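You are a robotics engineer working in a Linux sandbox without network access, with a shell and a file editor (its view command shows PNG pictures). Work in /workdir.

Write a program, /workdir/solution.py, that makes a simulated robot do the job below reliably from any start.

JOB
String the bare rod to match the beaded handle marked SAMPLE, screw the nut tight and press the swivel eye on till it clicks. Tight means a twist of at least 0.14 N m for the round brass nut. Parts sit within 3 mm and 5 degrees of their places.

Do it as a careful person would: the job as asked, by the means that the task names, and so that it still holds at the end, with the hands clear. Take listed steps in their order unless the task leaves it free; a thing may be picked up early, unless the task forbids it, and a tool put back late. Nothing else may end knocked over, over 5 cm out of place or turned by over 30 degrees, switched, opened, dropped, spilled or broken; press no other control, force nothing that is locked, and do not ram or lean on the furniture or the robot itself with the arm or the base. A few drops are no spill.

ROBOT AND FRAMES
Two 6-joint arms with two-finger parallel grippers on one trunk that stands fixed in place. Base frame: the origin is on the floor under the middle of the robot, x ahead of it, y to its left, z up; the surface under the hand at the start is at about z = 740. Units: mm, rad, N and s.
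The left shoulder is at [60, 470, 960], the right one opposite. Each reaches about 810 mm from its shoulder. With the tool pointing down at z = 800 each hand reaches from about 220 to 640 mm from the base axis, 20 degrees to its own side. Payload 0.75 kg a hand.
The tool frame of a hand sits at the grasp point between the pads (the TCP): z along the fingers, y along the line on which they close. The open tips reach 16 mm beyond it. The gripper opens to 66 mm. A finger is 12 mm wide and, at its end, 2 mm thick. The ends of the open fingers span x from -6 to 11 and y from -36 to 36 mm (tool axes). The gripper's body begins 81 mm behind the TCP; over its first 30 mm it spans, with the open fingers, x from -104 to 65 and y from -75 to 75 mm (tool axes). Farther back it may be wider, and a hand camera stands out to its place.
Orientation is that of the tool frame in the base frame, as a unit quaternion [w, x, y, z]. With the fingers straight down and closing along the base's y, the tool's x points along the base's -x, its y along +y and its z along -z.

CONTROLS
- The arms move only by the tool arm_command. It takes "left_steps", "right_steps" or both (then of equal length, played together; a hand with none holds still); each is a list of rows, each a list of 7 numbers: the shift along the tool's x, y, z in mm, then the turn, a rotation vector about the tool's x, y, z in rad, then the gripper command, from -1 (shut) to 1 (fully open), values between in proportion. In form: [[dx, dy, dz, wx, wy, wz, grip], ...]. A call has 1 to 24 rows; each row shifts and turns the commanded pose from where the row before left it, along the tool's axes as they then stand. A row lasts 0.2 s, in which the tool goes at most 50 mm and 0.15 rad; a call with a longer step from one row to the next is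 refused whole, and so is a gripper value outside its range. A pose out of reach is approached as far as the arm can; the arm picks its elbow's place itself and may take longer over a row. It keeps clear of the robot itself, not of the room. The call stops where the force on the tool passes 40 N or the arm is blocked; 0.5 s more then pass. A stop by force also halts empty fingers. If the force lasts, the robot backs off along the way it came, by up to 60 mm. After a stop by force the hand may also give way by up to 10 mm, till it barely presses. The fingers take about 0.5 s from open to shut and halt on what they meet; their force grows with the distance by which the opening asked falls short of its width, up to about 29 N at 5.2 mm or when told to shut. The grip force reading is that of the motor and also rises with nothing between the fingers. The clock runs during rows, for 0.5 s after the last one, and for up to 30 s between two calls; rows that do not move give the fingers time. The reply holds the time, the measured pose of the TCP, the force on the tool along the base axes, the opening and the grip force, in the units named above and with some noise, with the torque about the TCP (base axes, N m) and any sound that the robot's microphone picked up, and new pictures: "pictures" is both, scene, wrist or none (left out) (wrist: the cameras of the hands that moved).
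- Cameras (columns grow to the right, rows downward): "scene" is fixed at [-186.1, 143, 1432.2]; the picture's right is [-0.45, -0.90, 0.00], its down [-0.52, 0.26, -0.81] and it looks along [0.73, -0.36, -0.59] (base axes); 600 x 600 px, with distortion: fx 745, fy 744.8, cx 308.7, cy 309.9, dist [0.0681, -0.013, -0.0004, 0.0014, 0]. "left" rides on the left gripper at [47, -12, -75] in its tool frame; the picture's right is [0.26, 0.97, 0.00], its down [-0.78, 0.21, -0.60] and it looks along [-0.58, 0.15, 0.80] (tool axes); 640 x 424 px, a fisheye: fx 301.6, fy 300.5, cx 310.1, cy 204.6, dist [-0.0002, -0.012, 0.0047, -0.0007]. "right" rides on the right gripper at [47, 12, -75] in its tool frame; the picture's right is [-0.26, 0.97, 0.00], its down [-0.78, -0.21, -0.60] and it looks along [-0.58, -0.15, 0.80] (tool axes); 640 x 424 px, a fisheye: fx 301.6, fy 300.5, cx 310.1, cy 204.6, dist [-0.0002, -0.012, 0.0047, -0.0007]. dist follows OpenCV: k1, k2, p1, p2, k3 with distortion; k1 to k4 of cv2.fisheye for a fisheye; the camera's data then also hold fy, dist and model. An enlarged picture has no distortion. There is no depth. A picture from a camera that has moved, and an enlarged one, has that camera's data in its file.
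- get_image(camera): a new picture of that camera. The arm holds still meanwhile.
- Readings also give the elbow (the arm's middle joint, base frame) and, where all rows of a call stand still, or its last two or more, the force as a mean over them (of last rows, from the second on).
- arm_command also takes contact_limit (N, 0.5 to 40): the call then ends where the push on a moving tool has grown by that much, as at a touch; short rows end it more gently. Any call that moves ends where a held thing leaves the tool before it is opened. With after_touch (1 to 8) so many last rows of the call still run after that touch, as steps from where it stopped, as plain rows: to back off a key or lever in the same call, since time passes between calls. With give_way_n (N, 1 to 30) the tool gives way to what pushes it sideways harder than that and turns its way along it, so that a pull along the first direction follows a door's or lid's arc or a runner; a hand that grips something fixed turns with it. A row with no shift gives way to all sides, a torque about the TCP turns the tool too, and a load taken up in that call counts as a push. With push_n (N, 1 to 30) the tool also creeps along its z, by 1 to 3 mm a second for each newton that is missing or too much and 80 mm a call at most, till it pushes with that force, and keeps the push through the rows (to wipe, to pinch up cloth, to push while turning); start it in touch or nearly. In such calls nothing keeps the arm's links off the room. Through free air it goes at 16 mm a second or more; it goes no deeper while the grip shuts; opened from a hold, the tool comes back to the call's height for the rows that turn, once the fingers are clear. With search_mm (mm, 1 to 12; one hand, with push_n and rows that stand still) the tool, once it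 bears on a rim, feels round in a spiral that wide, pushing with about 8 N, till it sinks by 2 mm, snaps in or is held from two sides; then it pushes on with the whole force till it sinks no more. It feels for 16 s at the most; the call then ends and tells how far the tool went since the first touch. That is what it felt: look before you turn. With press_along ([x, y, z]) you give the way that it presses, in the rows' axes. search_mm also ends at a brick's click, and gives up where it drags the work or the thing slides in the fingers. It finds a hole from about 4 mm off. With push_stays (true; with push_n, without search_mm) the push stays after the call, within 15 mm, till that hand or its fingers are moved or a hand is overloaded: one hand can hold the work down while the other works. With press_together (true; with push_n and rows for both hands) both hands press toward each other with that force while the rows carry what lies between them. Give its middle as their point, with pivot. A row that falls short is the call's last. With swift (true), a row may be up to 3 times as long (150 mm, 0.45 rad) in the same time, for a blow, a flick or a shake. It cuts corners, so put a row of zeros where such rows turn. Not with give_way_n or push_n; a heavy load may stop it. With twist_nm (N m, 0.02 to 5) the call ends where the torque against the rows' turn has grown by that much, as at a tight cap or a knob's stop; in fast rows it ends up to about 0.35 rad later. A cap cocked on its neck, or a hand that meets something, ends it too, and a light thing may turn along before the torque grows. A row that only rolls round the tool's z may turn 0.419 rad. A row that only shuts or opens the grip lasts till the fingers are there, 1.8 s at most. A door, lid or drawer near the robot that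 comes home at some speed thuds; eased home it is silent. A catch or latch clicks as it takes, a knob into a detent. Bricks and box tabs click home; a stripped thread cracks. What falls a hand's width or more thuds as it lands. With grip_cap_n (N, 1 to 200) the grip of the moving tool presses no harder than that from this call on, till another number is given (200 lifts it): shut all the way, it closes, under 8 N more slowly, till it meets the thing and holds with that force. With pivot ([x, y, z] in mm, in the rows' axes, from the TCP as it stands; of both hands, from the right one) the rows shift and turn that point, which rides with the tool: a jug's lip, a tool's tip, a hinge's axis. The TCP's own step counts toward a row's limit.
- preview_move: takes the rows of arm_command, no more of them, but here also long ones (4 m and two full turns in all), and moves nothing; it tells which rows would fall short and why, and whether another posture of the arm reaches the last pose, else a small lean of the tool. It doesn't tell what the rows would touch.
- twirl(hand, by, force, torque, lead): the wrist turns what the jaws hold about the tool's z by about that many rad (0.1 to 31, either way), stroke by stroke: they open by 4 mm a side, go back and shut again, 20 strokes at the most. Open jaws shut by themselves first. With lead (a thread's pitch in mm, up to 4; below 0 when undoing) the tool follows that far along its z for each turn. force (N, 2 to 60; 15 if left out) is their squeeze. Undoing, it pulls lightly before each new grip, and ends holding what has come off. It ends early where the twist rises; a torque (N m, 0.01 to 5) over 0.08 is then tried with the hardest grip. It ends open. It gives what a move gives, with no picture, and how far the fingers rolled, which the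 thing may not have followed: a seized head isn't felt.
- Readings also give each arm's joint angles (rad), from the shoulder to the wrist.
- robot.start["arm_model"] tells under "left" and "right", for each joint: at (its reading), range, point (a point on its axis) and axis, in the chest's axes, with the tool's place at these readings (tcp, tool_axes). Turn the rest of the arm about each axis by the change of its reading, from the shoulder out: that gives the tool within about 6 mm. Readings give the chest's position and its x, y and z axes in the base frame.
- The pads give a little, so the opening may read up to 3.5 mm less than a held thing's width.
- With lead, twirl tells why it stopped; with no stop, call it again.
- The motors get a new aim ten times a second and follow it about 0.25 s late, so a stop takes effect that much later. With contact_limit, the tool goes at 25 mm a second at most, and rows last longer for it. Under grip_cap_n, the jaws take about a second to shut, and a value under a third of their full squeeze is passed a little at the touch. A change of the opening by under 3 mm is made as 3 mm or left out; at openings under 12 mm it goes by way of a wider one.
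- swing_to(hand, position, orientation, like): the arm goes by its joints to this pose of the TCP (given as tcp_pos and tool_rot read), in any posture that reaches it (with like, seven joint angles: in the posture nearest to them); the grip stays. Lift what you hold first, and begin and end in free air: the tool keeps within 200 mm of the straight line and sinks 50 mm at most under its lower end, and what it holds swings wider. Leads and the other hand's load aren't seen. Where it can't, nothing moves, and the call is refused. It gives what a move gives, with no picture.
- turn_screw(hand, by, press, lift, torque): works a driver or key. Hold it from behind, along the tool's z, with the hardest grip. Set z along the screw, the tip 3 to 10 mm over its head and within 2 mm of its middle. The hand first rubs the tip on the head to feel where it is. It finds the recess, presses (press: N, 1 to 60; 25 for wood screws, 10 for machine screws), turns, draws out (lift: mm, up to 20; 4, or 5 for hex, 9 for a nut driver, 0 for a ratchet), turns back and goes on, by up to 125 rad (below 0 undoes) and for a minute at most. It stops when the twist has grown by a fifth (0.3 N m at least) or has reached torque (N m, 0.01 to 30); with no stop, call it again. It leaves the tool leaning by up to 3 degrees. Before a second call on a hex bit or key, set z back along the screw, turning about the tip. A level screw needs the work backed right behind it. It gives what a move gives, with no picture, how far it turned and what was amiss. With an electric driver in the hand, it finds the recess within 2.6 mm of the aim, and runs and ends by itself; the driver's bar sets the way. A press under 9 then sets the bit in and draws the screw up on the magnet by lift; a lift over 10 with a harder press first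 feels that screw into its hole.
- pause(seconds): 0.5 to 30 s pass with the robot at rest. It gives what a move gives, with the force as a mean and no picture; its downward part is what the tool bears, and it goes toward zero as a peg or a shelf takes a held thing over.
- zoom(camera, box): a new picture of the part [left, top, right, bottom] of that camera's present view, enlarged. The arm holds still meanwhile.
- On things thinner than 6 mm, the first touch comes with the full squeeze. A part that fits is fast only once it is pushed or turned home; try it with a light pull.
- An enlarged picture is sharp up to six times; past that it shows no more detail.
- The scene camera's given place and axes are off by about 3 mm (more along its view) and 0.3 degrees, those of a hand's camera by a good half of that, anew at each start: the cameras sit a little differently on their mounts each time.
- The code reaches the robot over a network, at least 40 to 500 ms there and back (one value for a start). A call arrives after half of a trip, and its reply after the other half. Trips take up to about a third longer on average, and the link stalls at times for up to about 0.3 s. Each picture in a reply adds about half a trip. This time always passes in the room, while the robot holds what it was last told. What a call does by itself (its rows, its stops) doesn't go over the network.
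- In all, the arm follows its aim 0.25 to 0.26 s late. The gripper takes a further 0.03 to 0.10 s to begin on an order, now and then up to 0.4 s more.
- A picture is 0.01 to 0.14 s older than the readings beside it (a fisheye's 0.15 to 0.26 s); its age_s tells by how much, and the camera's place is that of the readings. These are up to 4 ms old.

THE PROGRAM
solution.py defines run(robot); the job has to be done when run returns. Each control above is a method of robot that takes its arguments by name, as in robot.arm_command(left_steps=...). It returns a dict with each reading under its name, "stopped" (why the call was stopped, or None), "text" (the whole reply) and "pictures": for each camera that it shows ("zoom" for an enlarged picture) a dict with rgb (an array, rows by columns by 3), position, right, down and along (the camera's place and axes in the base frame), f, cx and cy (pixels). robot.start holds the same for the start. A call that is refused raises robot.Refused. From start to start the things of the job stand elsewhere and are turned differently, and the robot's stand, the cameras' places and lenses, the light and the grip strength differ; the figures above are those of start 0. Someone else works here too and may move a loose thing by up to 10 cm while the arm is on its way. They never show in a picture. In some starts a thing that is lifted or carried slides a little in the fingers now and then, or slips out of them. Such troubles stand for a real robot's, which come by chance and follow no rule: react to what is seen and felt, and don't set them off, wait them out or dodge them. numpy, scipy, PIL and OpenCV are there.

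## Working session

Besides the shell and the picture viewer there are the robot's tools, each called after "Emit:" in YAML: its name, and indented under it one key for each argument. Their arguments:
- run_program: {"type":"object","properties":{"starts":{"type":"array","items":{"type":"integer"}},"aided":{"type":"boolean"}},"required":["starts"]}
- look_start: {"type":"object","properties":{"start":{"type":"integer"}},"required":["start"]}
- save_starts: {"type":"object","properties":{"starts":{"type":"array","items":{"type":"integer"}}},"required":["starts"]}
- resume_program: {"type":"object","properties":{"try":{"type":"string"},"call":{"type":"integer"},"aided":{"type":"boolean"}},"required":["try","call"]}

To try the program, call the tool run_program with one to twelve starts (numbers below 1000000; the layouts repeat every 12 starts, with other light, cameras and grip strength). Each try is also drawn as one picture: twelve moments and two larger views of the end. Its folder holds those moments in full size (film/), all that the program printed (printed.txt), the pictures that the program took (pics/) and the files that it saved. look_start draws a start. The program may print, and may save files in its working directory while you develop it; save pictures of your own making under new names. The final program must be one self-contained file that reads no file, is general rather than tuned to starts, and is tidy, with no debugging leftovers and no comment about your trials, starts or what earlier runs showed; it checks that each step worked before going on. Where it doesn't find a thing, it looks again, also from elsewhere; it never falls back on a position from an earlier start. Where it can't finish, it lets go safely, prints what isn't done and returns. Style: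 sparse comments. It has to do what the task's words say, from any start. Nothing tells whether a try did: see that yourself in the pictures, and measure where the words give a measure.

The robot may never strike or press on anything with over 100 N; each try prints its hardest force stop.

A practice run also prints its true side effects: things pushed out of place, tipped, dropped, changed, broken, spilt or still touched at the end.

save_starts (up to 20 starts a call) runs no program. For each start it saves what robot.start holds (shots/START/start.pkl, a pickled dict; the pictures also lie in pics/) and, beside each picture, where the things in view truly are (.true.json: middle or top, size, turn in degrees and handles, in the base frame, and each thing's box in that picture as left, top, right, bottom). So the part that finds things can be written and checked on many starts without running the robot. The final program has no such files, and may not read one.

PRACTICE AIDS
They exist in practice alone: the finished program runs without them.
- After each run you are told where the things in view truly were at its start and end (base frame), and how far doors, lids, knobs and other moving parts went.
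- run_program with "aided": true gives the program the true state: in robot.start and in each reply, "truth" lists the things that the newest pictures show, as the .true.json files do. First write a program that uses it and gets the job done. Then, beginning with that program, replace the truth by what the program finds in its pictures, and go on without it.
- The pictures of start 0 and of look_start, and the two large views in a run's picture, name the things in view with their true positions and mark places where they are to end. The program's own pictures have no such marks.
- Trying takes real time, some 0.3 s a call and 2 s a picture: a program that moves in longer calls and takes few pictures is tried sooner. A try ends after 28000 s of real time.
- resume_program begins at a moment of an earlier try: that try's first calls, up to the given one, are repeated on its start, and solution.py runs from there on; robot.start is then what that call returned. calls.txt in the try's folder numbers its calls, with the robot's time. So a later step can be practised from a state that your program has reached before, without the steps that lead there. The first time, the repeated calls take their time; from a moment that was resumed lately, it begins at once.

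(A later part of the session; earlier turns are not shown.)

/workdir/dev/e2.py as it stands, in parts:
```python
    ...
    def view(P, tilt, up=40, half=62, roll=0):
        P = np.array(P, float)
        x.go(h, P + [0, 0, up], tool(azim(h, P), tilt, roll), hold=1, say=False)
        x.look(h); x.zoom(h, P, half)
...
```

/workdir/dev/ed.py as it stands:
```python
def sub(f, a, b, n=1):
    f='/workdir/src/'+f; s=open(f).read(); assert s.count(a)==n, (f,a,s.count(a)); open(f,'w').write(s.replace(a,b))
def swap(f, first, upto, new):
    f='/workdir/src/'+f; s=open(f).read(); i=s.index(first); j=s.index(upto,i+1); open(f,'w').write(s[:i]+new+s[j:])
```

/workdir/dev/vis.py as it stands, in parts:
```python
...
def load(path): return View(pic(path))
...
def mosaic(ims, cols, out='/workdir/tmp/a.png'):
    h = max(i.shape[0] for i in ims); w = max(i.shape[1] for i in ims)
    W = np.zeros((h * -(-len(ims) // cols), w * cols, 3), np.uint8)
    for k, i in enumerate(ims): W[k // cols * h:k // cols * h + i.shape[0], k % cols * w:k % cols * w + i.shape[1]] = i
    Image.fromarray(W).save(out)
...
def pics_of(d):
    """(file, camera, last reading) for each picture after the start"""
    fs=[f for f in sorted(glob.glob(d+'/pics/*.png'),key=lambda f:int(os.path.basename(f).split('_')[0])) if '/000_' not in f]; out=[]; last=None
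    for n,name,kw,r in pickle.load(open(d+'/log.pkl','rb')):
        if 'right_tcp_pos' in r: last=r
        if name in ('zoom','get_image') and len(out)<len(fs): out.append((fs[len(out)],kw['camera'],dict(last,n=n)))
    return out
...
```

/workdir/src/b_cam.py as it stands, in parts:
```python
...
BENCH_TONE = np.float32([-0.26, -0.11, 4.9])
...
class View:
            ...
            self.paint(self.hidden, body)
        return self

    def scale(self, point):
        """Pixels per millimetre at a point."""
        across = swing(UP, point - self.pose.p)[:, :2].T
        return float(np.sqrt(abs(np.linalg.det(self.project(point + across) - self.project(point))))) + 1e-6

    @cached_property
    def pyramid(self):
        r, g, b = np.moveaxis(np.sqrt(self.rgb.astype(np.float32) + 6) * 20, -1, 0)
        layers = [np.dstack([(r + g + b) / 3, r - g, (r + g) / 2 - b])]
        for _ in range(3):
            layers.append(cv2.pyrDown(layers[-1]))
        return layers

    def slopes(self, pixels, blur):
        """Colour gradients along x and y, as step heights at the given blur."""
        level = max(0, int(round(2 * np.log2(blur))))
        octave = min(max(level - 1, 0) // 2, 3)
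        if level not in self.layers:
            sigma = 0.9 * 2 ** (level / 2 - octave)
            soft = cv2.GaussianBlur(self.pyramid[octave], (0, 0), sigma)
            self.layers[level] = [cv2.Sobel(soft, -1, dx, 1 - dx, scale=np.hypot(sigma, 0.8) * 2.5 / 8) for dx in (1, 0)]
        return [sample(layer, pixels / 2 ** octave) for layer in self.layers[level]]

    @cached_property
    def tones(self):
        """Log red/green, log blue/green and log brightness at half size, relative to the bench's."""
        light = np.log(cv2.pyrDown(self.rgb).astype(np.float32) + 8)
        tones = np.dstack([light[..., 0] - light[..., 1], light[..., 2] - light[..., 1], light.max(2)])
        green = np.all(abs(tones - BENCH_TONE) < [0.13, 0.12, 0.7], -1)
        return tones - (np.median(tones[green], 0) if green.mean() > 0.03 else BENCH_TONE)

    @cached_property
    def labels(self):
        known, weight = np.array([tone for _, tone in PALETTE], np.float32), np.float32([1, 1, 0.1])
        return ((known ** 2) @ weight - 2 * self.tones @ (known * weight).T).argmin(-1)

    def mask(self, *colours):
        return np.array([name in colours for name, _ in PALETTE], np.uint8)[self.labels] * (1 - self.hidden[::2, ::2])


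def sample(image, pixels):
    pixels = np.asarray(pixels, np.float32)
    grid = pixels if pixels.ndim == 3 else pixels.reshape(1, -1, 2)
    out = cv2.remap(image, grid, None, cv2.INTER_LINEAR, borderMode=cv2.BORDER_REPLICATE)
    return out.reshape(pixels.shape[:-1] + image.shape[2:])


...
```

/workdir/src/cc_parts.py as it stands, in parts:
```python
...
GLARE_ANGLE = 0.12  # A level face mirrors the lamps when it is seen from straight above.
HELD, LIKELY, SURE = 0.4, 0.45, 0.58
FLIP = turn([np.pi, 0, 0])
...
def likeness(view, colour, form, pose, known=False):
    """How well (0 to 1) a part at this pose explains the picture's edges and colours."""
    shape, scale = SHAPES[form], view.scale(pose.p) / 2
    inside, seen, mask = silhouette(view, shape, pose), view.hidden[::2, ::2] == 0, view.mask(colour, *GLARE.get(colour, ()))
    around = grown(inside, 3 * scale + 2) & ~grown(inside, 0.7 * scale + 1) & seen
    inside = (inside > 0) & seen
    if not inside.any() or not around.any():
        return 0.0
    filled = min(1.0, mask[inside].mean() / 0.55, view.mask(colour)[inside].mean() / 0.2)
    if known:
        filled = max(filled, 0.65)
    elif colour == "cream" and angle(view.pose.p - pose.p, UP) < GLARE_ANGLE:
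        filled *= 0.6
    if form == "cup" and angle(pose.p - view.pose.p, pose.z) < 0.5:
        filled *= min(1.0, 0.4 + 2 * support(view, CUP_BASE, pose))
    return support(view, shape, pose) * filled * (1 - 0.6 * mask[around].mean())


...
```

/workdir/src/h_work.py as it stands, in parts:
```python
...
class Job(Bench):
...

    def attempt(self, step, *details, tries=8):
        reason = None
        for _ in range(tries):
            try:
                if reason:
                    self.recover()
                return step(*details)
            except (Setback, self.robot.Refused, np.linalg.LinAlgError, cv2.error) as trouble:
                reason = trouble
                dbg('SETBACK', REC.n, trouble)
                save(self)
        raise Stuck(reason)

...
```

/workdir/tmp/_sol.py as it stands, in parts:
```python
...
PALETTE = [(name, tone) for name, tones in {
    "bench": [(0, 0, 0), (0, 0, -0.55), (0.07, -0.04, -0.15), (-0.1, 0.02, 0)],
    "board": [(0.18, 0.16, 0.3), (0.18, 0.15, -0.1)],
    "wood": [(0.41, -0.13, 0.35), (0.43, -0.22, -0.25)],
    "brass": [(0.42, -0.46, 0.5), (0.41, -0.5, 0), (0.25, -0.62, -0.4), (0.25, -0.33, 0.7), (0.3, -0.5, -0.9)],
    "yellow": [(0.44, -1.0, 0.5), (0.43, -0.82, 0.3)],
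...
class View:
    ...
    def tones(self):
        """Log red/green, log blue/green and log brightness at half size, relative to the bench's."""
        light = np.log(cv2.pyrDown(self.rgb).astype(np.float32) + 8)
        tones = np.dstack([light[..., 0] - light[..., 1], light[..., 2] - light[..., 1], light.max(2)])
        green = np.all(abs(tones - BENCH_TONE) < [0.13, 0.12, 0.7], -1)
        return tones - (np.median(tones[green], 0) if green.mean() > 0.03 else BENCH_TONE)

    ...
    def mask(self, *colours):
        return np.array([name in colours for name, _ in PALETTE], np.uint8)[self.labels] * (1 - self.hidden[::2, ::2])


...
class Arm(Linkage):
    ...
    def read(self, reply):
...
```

```bash
cd /workdir && python3 - <<'E'
exec(open('dev/ed.py').read())
sub('cc_parts.py','''        filled = max(filled, 0.65)
''','''        filled, mask = max(filled, 0.65), view.mask(colour)
''')
sub('cc_parts.py','HELD, LIKELY, SURE = 0.4,','HELD, LIKELY, SURE = 0.33,')
sub('h_work.py','*details, tries=8)','*details, tries=12)')
E
grep -o "cream spacer \[[^]]*\] [0-9.]*" runs/028_start20/trace.txt | head -12 | tr '\n' ';'; echo; grep "  note" runs/028_start20/trace.txt | head -24 | tr ';' '\n' | grep -E "\[ *(5[45][0-9]\. +[12][0-9]|7[12][0-9]\. +-3[12][0-9])\." | head; sed -n '/spot.*brown/,$p' runs/028_start20/trace.txt | head -14 | cut -c1-200; grep -h "out of reach" runs/028_start20/trace.txt | grep '#' | cut -c1-260
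```

```text
cream spacer [695. 341. 754.] 0.51;cream spacer [692. 350. 741.] 0.45;cream spacer [536.  27. 752.] 0.40;cream spacer [688. 343. 751.] 0.44;cream spacer [691. 342. 750.] 0.45;cream spacer [ 415. -266.  750.] 0.41;cream spacer [ 406. -271.  747.] 0.30;cream spacer [ 593. -227.  745.] 0.41;cream spacer [ 655. -203.  749.] 0.31;cream spacer [502. 251. 745.] 0.32;cream spacer [690. 348. 751.] 0.34;cream spacer [501. 296. 752.] 0.31;
  spot 121 brown bead 0.7 0.53 [-2.63  0.21  1.67] [0.01 0.   1.  ]
  note 124 black bead [690. 388. 755.] 0.41;
  note 128 teal spacer [589. -41. 743.] 0.78;
  note 130 cream spacer [ 415. -266.  750.] 0.41; brass cup [387. -56. 749.] 0.40;
  note 132 teal spacer [582. -37. 743.] 0.75; black bead [ 619. -179.  741.] 0.70; brown bead [456. -37. 751.] 0.67; brass eye [ 460. -198.  752.] 0.60; brass nut [ 585. -265.  747.] 0.54; brass nut [
  note 134 red bead [ 302. -415.  753.] 0.87; brass cup [ 442. -407.  749.] 0.78; black bead [ 348. -311.  740.] 0.71; cream spacer [ 406. -271.  747.] 0.30;
  note 136
  note 138 teal spacer [ 633. -409.  742.] 0.68; cream spacer [ 593. -227.  745.] 0.41;
  note 140
  note 143 teal spacer [589. -40. 740.] 0.80; brown bead [464. -44. 750.] 0.78; black bead [ 623. -184.  747.] 0.70; brass nut [ 592. -270.  747.] 0.56; brass cup [392. -60. 755.] 0.42; cream spacer [
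  note 147 brass eye [492. 301. 744.] 0.37;
  note 150 teal spacer [586. -40. 742.] 0.72; black bead [ 622. -185.  743.] 0.67; brass nut [ 595. -227.  750.] 0.39; brass nut [ 599. -202.  751.] 0.31;
  note 152 black bead [ 346. -316.  747.] 0.87; brass cup [ 442. -411.  749.] 0.80; red bead [ 301. -419.  753.] 0.65; brass nut [ 586. -260.  743.] 0.50;
  note 155 teal spacer [592. -54. 740.] 0.74;
  # 186 arm_command right hand out of reach, approached as far as the arm can: row 1 (row 1: the arm is stretched; short by 12.0 mm and 0.017 rad)
  # 489 arm_command left hand out of reach, approached as far as the arm can: row 1 (row 1: the arm is stretched; short by 11.0 mm and 0.035 rad)
```

```bash
cd /workdir && cat > tmp/t34.py <<'E'
exec(open('dev/vis.py').read())
P={r['n']:f for f,c,r in pics_of('runs/028_start20')}; ims=[]
for n in (128,143,12):
    v=load(P[n]); light=np.log(cv2.pyrDown(v.rgb).astype(np.float32)+8); raw=np.dstack([light[...,0]-light[...,1],light[...,2]-light[...,1],light.max(2)])
    print(n,'ref',(raw-v.tones)[0,0])
    names=[k for k,_ in PALETTE]; col={'bench':(0,90,0),'board':(90,110,160),'wood':(200,160,110),'brass':(200,160,0),'yellow':(255,255,0),'brown':(120,60,0),'red':(255,0,0),'black':(0,0,0),'cream':(255,255,255),'teal':(0,200,200),'pink':(255,130,200)}
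    ims+= [cv2.resize(v.rgb,(300,300)),cv2.resize(np.uint8([col[k] for k in names])[v.labels],(300,300),interpolation=0)]
    b=cv2.GaussianBlur(raw[...,2],(0,0),2); i=np.unravel_index(b.argmax(),b.shape); print('  brightest',i,v.tones[i],cv2.pyrDown(v.rgb)[i])
mosaic(ims[0::2]+ims[1::2],3)
E
python3 tmp/t34.py
```

```text
128 ref [-0.2  -0.1   5.37]
  brightest (np.int64(159), np.int64(164)) [0.2 0.1 0.2] [254 255 255]
143 ref [-0.19 -0.1   5.38]
  brightest (np.int64(180), np.int64(214)) [0.19 0.09 0.2 ] [255 255 254]
12 ref [-0.22 -0.11  5.3 ]
  brightest (np.int64(64), np.int64(264)) [0.17 0.13 0.23] [230 241 246]
```

View /workdir/tmp/a.png

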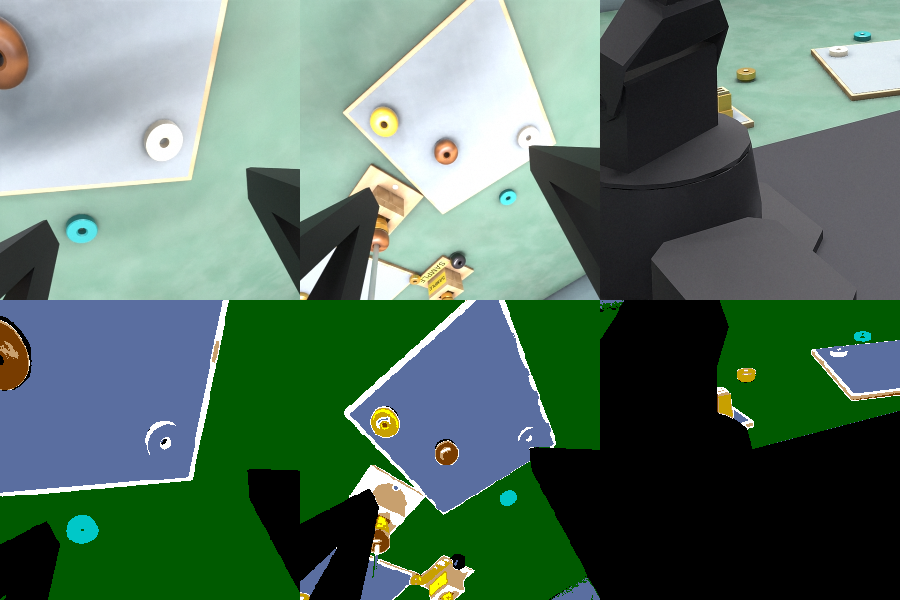

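```bash
cd /workdir; cat > tmp/t35.py <<'E'
exec(open('dev/vis.py').read())
def ref(v):
    light=np.log(cv2.pyrDown(v.rgb).astype(np.float32)+8); t=np.dstack([light[...,0]-light[...,1],light[...,2]-light[...,1],light.max(2)])
    g=np.all(abs(t-[-.26,-.11,4.9])<[.17,.16,2],-1); return np.median(t[g],0) if g.mean()>.1 else np.full(3,np.nan)
if __name__=='__main__':
  for d in sorted(glob.glob('runs/02[468]_start*'),key=lambda d:int(d.split('start')[1])):
    P=pics_of(d); sc=np.array([ref(load(f)) for f,c,r in P if c=='scene'][:8]); h=np.array([ref(load(f)) for f,c,r in P[20::8] if c=='right'])
    print(d.split('start')[1],ref(load(d+'/pics/000_scene.png'))[2:],np.nanmedian(sc,0),np.nanmedian(h,0),np.array([np.nanmin(h[:,2]),np.nanmax(h[:,2])]))
E
python3 tmp/t35.py; ls shots | wc -l
```

```text
0 [4.98] [-0.3  -0.03  4.98] [-0.24 -0.08  4.8 ] [4.5  4.94]
1 [4.84] [-0.26 -0.11  4.99] [-0.23 -0.1   4.91] [4.65 5.03]
2 [4.92] [-0.31 -0.09  4.96] [-0.25 -0.1   4.59] [4.37 4.84]
3 [4.86] [-0.26 -0.16  4.86] [-0.22 -0.13  4.86] [4.81 4.9 ]
4 [4.75] [-0.26 -0.07  4.86] [-0.29 -0.05  4.81] [4.47 5.  ]
5 [4.93] [-0.22 -0.13  5.05] [-0.24 -0.11  4.87] [4.58 5.08]
6 [4.88] [-0.21 -0.14  4.95] [-0.2  -0.13  4.78] [3.43 4.98]
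7 [4.82] [-0.27 -0.04  4.89] [-0.31 -0.04  4.83] [4.38 5.01]
8 [4.8] [-0.24 -0.1   4.87] [-0.23 -0.11  4.88] [4.57 5.03]
9 [4.81] [-0.24 -0.11  4.92] [-0.21 -0.13  4.76] [4.5  4.88]
10 [4.83] [-0.26 -0.13  4.92] [-0.22 -0.17  4.66] [4.37 4.86]
11 [4.88] [-0.24 -0.12  4.85] [-0.25 -0.1   4.62] [4.34 4.74]
12 [4.95] [-0.23 -0.14  5.  ] [-0.24 -0.14  4.65] [4.48 4.76]
13 [5.] [-0.23 -0.12  4.99] [-0.26 -0.09  4.63] [3.3 4.9]
14 [4.9] [-0.26 -0.13  4.88] [-0.24 -0.16  4.67] [4.36 4.86]
15 [4.78] [-0.18 -0.2   4.81] [-0.23 -0.17  4.66] [3.61 4.92]
16 [4.98] [-0.28 -0.05  5.01] [-0.25 -0.07  4.92] [3.56 5.06]
17 [4.8] [-0.26 -0.08  4.88] [-0.26 -0.08  4.67] [3.87 4.85]
18 [4.88] [-0.27 -0.09  4.91] [-0.22 -0.12  4.76] [4.32 5.01]
19 [4.78] [-0.25 -0.07  4.85] [-0.26 -0.08  4.69] [4.47 4.78]
20 [5.02] [-0.22 -0.1   5.14] [-0.19 -0.09  5.3 ] [5.18 5.41]
21 [4.98] [-0.25 -0.11  4.98] [-0.21 -0.13  4.8 ] [4.58 4.99]
22 [4.9] [-0.21 -0.18  4.93] [-0.19 -0.18  4.69] [3.81 4.99]
23 [4.73] [-0.3  -0.04  4.73] [-0.25 -0.05  4.64] [3.99 4.74]
12
```

Emit:
save_starts:
  starts: [24,25,26,27,28,29,30,31,32,33,34,35,36,37,38,39,40,41,42,43]

```text
shots/24: start.pkl, pics/000_scene.true.json, pics/000_right.true.json, pics/000_left.true.json
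shots/25: start.pkl, pics/000_scene.true.json, pics/000_right.true.json, pics/000_left.true.json
shots/26: start.pkl, pics/000_scene.true.json, pics/000_right.true.json, pics/000_left.true.json
shots/27: start.pkl, pics/000_scene.true.json, pics/000_right.true.json, pics/000_left.true.json
shots/28: start.pkl, pics/000_scene.true.json, pics/000_right.true.json, pics/000_left.true.json
shots/29: start.pkl, pics/000_scene.true.json, pics/000_right.true.json, pics/000_left.true.json
shots/30: start.pkl, pics/000_scene.true.json, pics/000_right.true.json, pics/000_left.true.json
shots/31: start.pkl, pics/000_scene.true.json, pics/000_right.true.json, pics/000_left.true.json
shots/32: start.pkl, pics/000_scene.true.json, pics/000_right.true.json, pics/000_left.true.json
shots/33: start.pkl, pics/000_scene.true.json, pics/000_right.true.json, pics/000_left.true.json
shots/34: start.pkl, pics/000_scene.true.json, pics/000_right.true.json, pics/000_left.true.json
shots/35: start.pkl, pics/000_scene.true.json, pics/000_right.true.json, pics/000_left.true.json
shots/36: start.pkl, pics/000_scene.true.json, pics/000_right.true.json, pics/000_left.true.json
shots/37: start.pkl, pics/000_scene.true.json, pics/000_right.true.json, pics/000_left.true.json
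shots/38: start.pkl, pics/000_scene.true.json, pics/000_right.true.json, pics/000_left.true.json
shots/39: start.pkl, pics/000_scene.true.json, pics/000_right.true.json, pics/000_left.true.json
shots/40: start.pkl, pics/000_scene.true.json, pics/000_right.true.json, pics/000_left.true.json
shots/41: start.pkl, pics/000_scene.true.json, pics/000_right.true.json, pics/000_left.true.json
shots/42: start.pkl, pics/000_scene.true.json, pics/000_right.true.json, pics/000_left.true.json
shots/43: start.pkl, pics/000_scene.true.json, pics/000_right.true.json, pics/000_left.true.json
```

```bash
cd /workdir && cat > tmp/t36.py <<'E'
exec(open('tmp/t35.py').read().split("if __name__")[0])
for d in sorted(glob.glob('runs/02[468]_start*'),key=lambda d:int(d.split('start')[1]))[8:]:
    P=pics_of(d); o=[]
    for cam in ('right','left'):
        Z_=[f for f,c,r in P if c==cam]; w=load(d+f'/pics/000_{cam}.png')
        o+=[cam[0],round(w.rgb.mean()),round(ref(w)[2],2),'first zoom',round(load(Z_[0]).rgb.mean()),'later',np.array([ref(load(f))[2] for f in Z_[1:4]])]
    print(d.split('start')[1],*o)
print([(s,*[round(float(ref(load(f'shots/{s}/pics/000_{c}.png'))[2]),1) for c in ('scene','right','left')]) for s in range(24,44)])
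ims=[]
for d in ('024_start8','028_start20'):
    d='runs/'+d; P=pics_of(d)
    ims+=[cv2.resize(load(f).rgb,(220,220),interpolation=cv2.INTER_AREA) for f in [d+'/pics/000_scene.png',d+'/pics/000_right.png']+[f for f,c,r in P if c=='right'][:2]+[f for f,c,r in P if c=='left'][1:2]]
mosaic(ims,5)
E
python3 tmp/t36.py
```

```text
8 r 130 5.26 first zoom 92 later [4.96 4.88 4.88] l 127 5.22 first zoom 90 later [4.82 4.98 4.81]
9 r 121 5.23 first zoom 79 later [4.79 4.84 4.88] l 104 5.04 first zoom 81 later [4.88 4.67 4.51]
10 r 115 5.18 first zoom 81 later [4.98 4.83 4.8 ] l 138 5.35 first zoom 109 later [5.04 5.11 4.84]
11 r 103 5.04 first zoom 69 later [4.74 4.77 4.62] l 127 5.24 first zoom 83 later []
12 r 104 5.11 first zoom 67 later [4.84 4.79 4.73] l 108 5.11 first zoom 76 later [4.85 4.76 4.62]
13 r 117 5.18 first zoom 88 later [4.82 4.85 4.82] l 118 5.18 first zoom 92 later [4.92 4.78 4.85]
14 r 116 5.18 first zoom 71 later [4.76 4.79 4.7 ] l 125 5.22 first zoom 98 later [4.9]
15 r 107 5.06 first zoom 68 later [4.78 4.75 4.67] l 111 5.13 first zoom 78 later [4.89 4.62 4.62]
16 r 136 5.34 first zoom 100 later [5.   4.96 4.98] l 129 5.21 first zoom 97 later [4.95 4.91 4.86]
17 r 120 5.25 first zoom 79 later [4.87 4.71 4.83] l 123 5.23 first zoom 83 later []
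18 r 111 5.15 first zoom 81 later [4.81 4.79 4.79] l 114 5.11 first zoom 90 later [4.8  4.83 4.72]
19 r 112 5.11 first zoom 78 later [4.8  4.68 4.8 ] l 133 5.29 first zoom 96 later []
20 r 159 5.53 first zoom 127 later [5.35 5.37 5.29] l 138 5.38 first zoom 130 later [5.27 5.19 5.07]
21 r 135 5.35 first zoom 90 later [4.96 4.87 4.85] l 136 5.29 first zoom 94 later [5.02 4.87 4.63]
22 r 122 5.18 first zoom 76 later [4.9  4.95 4.82] l 139 5.3 first zoom 113 later [4.98 4.78 4.68]
23 r 105 5.11 first zoom 81 later [4.73 4.76 4.69] l 130 5.26 first zoom 79 later []
[(24, 4.9, 5.2, 5.1), (25, 4.9, 5.0, 5.1), (26, 5.3, 5.3, 5.4), (27, 4.9, 5.3, 5.3), (28, 4.9, 5.3, 5.4), (29, 5.0, 5.4, 5.3), (30, 4.8, 5.3, 5.2), (31, 4.9, 5.0, 5.3), (32, 5.0, 5.2, 5.3), (33, 4.9, 5.3, 5.3), (34, 4.8, 5.2, 5.1), (35, 4.9, 5.1, 5.2), (36, 4.8, 5.2, 5.3), (37, 4.9, 5.3, 5.3), (38, 5.0, 5.4, 5.3), (39, 5.0, 5.2, 5.2), (40, 5.0, 5.3, 5.3), (41, 4.9, 5.3, 5.1), (42, 5.1, 5.3, 5.2), (43, 5.1, 5.3, 5.3)]
```

View /workdir/tmp/a.png

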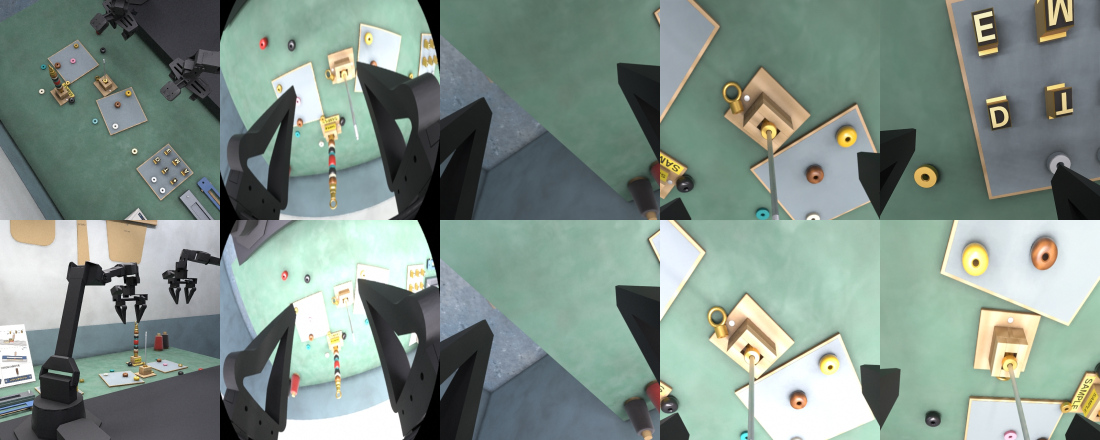

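```bash
cd /workdir && cp -r src tmp/src_028 && cat > tmp/t37.py <<'E'
"""tone samples of true parts in real overexposed views"""
exec(open('tmp/t35.py').read().split("if __name__")[0])
P={r['n']:f for f,c,r in pics_of('runs/028_start20')}; ims=[]
col={'bench':(0,90,0),'board':(90,110,160),'wood':(200,160,110),'brass':(200,160,0),'yellow':(255,255,0),'brown':(120,60,0),'red':(255,0,0),'black':(0,0,0),'cream':(255,255,255),'teal':(0,200,200),'pink':(255,130,200),'white':(150,255,150)}
for n in map(int,sys.argv[1:]):
    v=load(P[n]); lab=sum(v.mask(c)[...,None]*np.uint8(k) for c,k in col.items())
    ims+= [cv2.resize(v.rgb,(400,400),interpolation=cv2.INTER_AREA),cv2.resize(lab,(400,400),interpolation=0)]
mosaic(ims[0::2]+ims[1::2],len(ims)//2)
E
python3 - <<'E'
exec(open('/workdir/dev/ed.py').read())
swap('b_cam.py','''    @cached_property
    def tones(self):''','''def sample(image''','''    @cached_property
    def small(self):
        return cv2.pyrDown(self.rgb)

    @cached_property
    def labels(self):
        """At half size, each pixel's nearest palette entry, as that would look in this light; white-out comes last."""
        tones = tones_of(np.log(self.small + np.float32(8)))
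        green = np.all(abs(tones - BENCH_TONE) < [0.15, 0.12, 0.7], -1)
        known = np.array([tone for _, tone in PALETTE]) + (np.median(tones[green], 0) if green.mean() > 0.03 else BENCH_TONE)
        light = known[:, [0, 2, 1]] * [1, 0, 1]
        light += known[:, 2:] - light.max(1, keepdims=True)
        known, weight = tones_of(np.minimum(light, np.log(263))).astype(np.float32), np.float32([1, 1, 0.1])
        nearest = ((known ** 2) @ weight - 2 * tones @ (known * weight).T).argmin(-1)
        return np.where(self.small.min(-1) > 243, len(PALETTE), nearest)

    def mask(self, *colours):
        names = [name for name, _ in PALETTE] + ["white"]
        return np.isin(names, colours).astype(np.uint8)[self.labels] * (1 - self.hidden[::2, ::2])


def tones_of(light):
    """Red over green, blue over green and brightness, from the logarithms of red, green and blue."""
    return np.stack([light[..., 0] - light[..., 1], light[..., 2] - light[..., 1], light.max(-1)], -1)


''')
E
python3 tmp/t37.py 132 134 150
```

```text
(no output)
```

View /workdir/tmp/a.png

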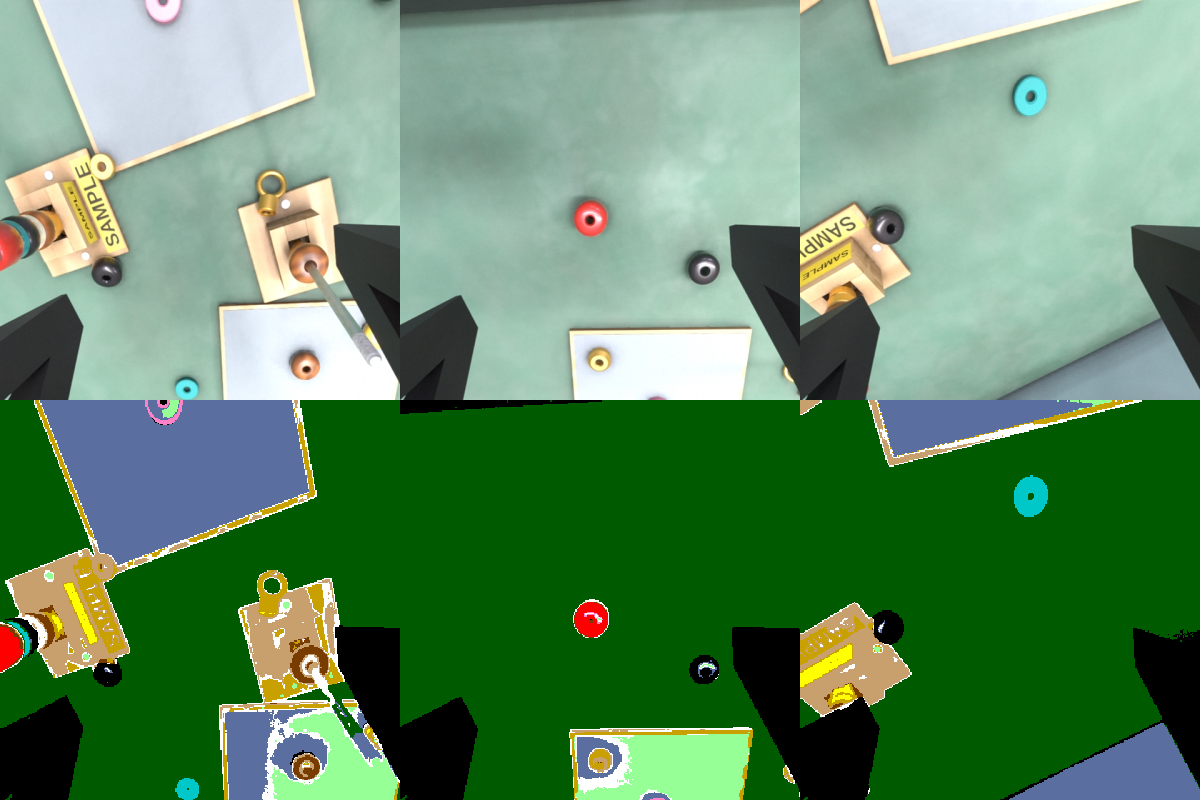

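```bash
cd /workdir && wc -l src/*.py && cat src/a_head.py src/b_cam.py
```

```text
   77 src/a_head.py
  148 src/b_cam.py
  218 src/c_shapes.py
  224 src/cc_parts.py
  103 src/d_kin.py
  253 src/e_arm.py
  195 src/f_room.py
  207 src/g_job.py
  489 src/h_work.py
 1914 total
"""Strings a bare rod like the SAMPLE handle, screws the nut tight and presses the swivel eye on."""
from functools import cached_property
from itertools import islice, product

import cv2
import numpy as np
from scipy.spatial import cKDTree
from scipy.spatial.transform import Rotation

X, Y, Z = 0, 1, 2
UP = np.array([0.0, 0.0, 1.0])
BENCH = 740.0


def unit(v):
    v = np.asarray(v, float)
    return v / np.maximum(np.linalg.norm(v, axis=-1, keepdims=True), 1e-12)


def norm(v):
    return float(np.linalg.norm(v))


def turn(vector):
    return cv2.Rodrigues(np.asarray(vector, float))[0]


def turn_of(matrix):
    return Rotation.from_matrix(matrix).as_rotvec()


def angle(a, b):
    return float(np.arccos(np.clip(unit(a) @ unit(b), -1, 1)))


def swing(a, b):
    """The least rotation that takes direction a to direction b."""
    axis = np.cross(a, b)
    if norm(axis) < 1e-9:
        axis = np.cross(a, [0.6, 0.8, 0.1])
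    return turn(unit(axis) * angle(a, b))


def square_to(axis, direction):
    return unit(direction - axis * (axis @ direction)[..., None])


def heading(azimuth):
    return np.array([np.cos(azimuth), np.sin(azimuth), 0.0])


class Pose:
    def __init__(self, p, R=None):
        self.p = np.array(p, float)
        self.R = np.eye(3) if R is None else np.array(R, float)

    def __call__(self, points):
        return np.asarray(points, float) @ self.R.T + self.p

    def __matmul__(self, other):
        return Pose(self(other.p), self.R @ other.R)

    def inverse(self):
        return Pose(-self.R.T @ self.p, self.R.T)

    def shifted(self, by):
        return Pose(self.p + by, self.R)

    def turned(self, R, about=None):
        about = self.p if about is None else about
        return Pose(about + R @ (self.p - about), R @ self.R)

    @property
    def z(self):
        return self.R[..., Z]


# ---------------------------------------------------------------- pictures

BENCH_TONE = np.float32([-0.26, -0.11, 4.9])
PALETTE = [(name, tone) for name, tones in {
    "bench": [(0, 0, 0), (0, 0, -0.55), (0.07, -0.04, -0.15), (-0.1, 0.02, 0)],
    "board": [(0.18, 0.16, 0.3), (0.18, 0.15, -0.1)],
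    "wood": [(0.41, -0.13, 0.35), (0.43, -0.22, -0.25)],
    "brass": [(0.42, -0.46, 0.5), (0.41, -0.5, 0), (0.25, -0.62, -0.4), (0.25, -0.33, 0.7), (0.3, -0.5, -0.9)],
    "yellow": [(0.44, -1.0, 0.5), (0.43, -0.82, 0.3)],
    "brown": [(0.64, -0.33, 0.1), (0.6, -0.15, 0.2), (0.5, -0.27, -0.75), (0.62, -0.32, -0.3)],
    "red": [(1.3, 0, 0.3), (1.15, -0.05, -0.2), (0.85, -0.04, -0.6), (0.98, 0.12, 0.5)],
    "black": [(0.25, 0.16, -0.9), (0.05, 0, -1.3), (0.25, 0.16, -0.5), (0.25, 0.12, -2.0)],
    "cream": [(0.28, 0.04, 0.6), (0.21, -0.04, -0.25), (0.25, 0, 0.1), (0.26, 0.11, 0.75)],
    "teal": [(-0.65, 0.13, 0.2), (-0.65, 0.08, -0.6), (-0.4, 0.14, 0.25)],
    "pink": [(0.65, 0.28, 0.55), (0.65, 0.28, -0.15), (0.44, 0.22, 0.72)],
}.items() for tone in tones]


class View:
    """A picture with its camera model."""

    def __init__(self, picture, pose=None):
        self.rgb = np.ascontiguousarray(picture["rgb"], np.uint8)
        self.size = np.array(self.rgb.shape[1::-1])
        u, _, v = np.linalg.svd(np.column_stack([picture[k] for k in ("right", "down", "along")]))
        self.pose = pose or Pose(picture["position"], u @ v)
        self.f = np.array([picture["f"], picture.get("fy", picture["f"])])
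        self.c = np.array([picture["cx"], picture["cy"]]) - 0.5
        self.fisheye = picture.get("model") == "fisheye"
        self.k = np.array(picture.get("dist", np.zeros(5)), float)
        self.layers = {}
        self.hidden = np.zeros(self.rgb.shape[:2], np.uint8)

    def project(self, points):
        c = (np.asarray(points, float) - self.pose.p) @ self.pose.R
        k = self.k
        if self.fisheye:
            r = np.maximum(np.hypot(c[..., 0], c[..., 1]), 1e-9)
            t = np.minimum(np.arctan2(r, c[..., 2]), 1.7)
            t2 = t * t
            xy = c[..., :2] * (t * (1 + t2 * (k[0] + t2 * (k[1] + t2 * (k[2] + t2 * k[3])))) / r)[..., None]
        else:
            xy = c[..., :2] / np.maximum(c[..., 2:], 1.0)
            if k.any():
                x, y = xy[..., 0], xy[..., 1]
                r2 = np.minimum(x * x + y * y, 1.0)
                s = 1 + r2 * (k[0] + r2 * (k[1] + r2 * k[4]))
                xy = np.stack([x * s + 2 * k[2] * x * y + k[3] * (r2 + 2 * x * x),
                               y * s + 2 * k[3] * x * y + k[2] * (r2 + 2 * y * y)], -1)
        return xy * self.f + self.c

    def rays(self, pixels):
        xy = (np.asarray(pixels, float) - self.c) / self.f
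        flat = xy.reshape(-1, 1, 2)
        if self.fisheye:
            flat = cv2.fisheye.undistortPoints(flat, np.eye(3), self.k)
        elif self.k.any():
            flat = cv2.undistortPoints(flat, np.eye(3), self.k)
        xy = flat.reshape(xy.shape)
        return unit(np.concatenate([xy, np.ones_like(xy[..., :1])], -1)) @ self.pose.R.T

    def on_level(self, pixels, z):
        d = self.rays(pixels)
        return self.pose.p + d * (z - self.pose.p[2]) / np.minimum(d[..., 2:], -1e-3)

    def shows(self, pixels, margin=2):
        inside = np.all((pixels >= margin) & (pixels <= self.size - 1 - margin), -1)
        return inside & (sample(self.hidden, pixels) == 0)

    def paint(self, mask, points):
        """Fills a mask with the picture of the convex body that the points span."""
        points = points[(points - self.pose.p) @ self.pose.z > 5]
        if len(points) > 2:
            pixels = self.project(points) * mask.shape[1] / self.size[0]
            cv2.fillConvexPoly(mask, cv2.convexHull(np.round(pixels).astype(np.int32)), 1)
        return mask

    def hiding(self, bodies):
        """Leaves what these convex bodies cover out of account."""
        for body in bodies:
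            self.paint(self.hidden, body)
        return self

    def scale(self, point):
        """Pixels per millimetre at a point."""
        across = swing(UP, point - self.pose.p)[:, :2].T
        return float(np.sqrt(abs(np.linalg.det(self.project(point + across) - self.project(point))))) + 1e-6

    @cached_property
    def pyramid(self):
        r, g, b = np.moveaxis(np.sqrt(self.rgb.astype(np.float32) + 6) * 20, -1, 0)
        layers = [np.dstack([(r + g + b) / 3, r - g, (r + g) / 2 - b])]
        for _ in range(3):
            layers.append(cv2.pyrDown(layers[-1]))
        return layers

    def slopes(self, pixels, blur):
        """Colour gradients along x and y, as step heights at the given blur."""
        level = max(0, int(round(2 * np.log2(blur))))
        octave = min(max(level - 1, 0) // 2, 3)
        if level not in self.layers:
            sigma = 0.9 * 2 ** (level / 2 - octave)
            soft = cv2.GaussianBlur(self.pyramid[octave], (0, 0), sigma)
            self.layers[level] = [cv2.Sobel(soft, -1, dx, 1 - dx, scale=np.hypot(sigma, 0.8) * 2.5 / 8) for dx in (1, 0)]
        return [sample(layer, pixels / 2 ** octave) for layer in self.layers[level]]

    @cached_property
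    def small(self):
        return cv2.pyrDown(self.rgb)

    @cached_property
    def labels(self):
        """At half size, each pixel's nearest palette entry, as that would look in this light; white-out comes last."""
        tones = tones_of(np.log(self.small + np.float32(8)))
        green = np.all(abs(tones - BENCH_TONE) < [0.15, 0.12, 0.7], -1)
        known = np.array([tone for _, tone in PALETTE]) + (np.median(tones[green], 0) if green.mean() > 0.03 else BENCH_TONE)
        light = known[:, [0, 2, 1]] * [1, 0, 1]
        light += known[:, 2:] - light.max(1, keepdims=True)
        known, weight = tones_of(np.minimum(light, np.log(263))).astype(np.float32), np.float32([1, 1, 0.1])
        nearest = ((known ** 2) @ weight - 2 * tones @ (known * weight).T).argmin(-1)
        return np.where(self.small.min(-1) > 243, len(PALETTE), nearest)

    def mask(self, *colours):
        names = [name for name, _ in PALETTE] + ["white"]
        return np.isin(names, colours).astype(np.uint8)[self.labels] * (1 - self.hidden[::2, ::2])


def tones_of(light):
    """Red over green, blue over green and brightness, from the logarithms of red, green and blue."""
    return np.stack([light[..., 0] - light[..., 1], light[..., 2] - light[..., 1], light.max(-1)], -1)


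def sample(image, pixels):
    pixels = np.asarray(pixels, np.float32)
    grid = pixels if pixels.ndim == 3 else pixels.reshape(1, -1, 2)
    out = cv2.remap(image, grid, None, cv2.INTER_LINEAR, borderMode=cv2.BORDER_REPLICATE)
    return out.reshape(pixels.shape[:-1] + image.shape[2:])


def track(before, after, zoomed, point, size):
    """Finds the patch about a point in a later, zoomed view; returns how well it matches and its shift (mm)."""
    half, pixel = np.round(np.multiply(size, before.scale(point) / 2)).astype(int), before.project(point)
    patch = cv2.getRectSubPix(before.rgb, (2 * half + 1).tolist(), pixel.tolist())
    matches = cv2.matchTemplate(cv2.resize(after.rgb, None, fx=zoomed, fy=zoomed), patch, cv2.TM_CCOEFF_NORMED)
    _, best, _, corner = cv2.minMaxLoc(matches)
    return best, (corner + half - pixel) / before.scale(point)
```

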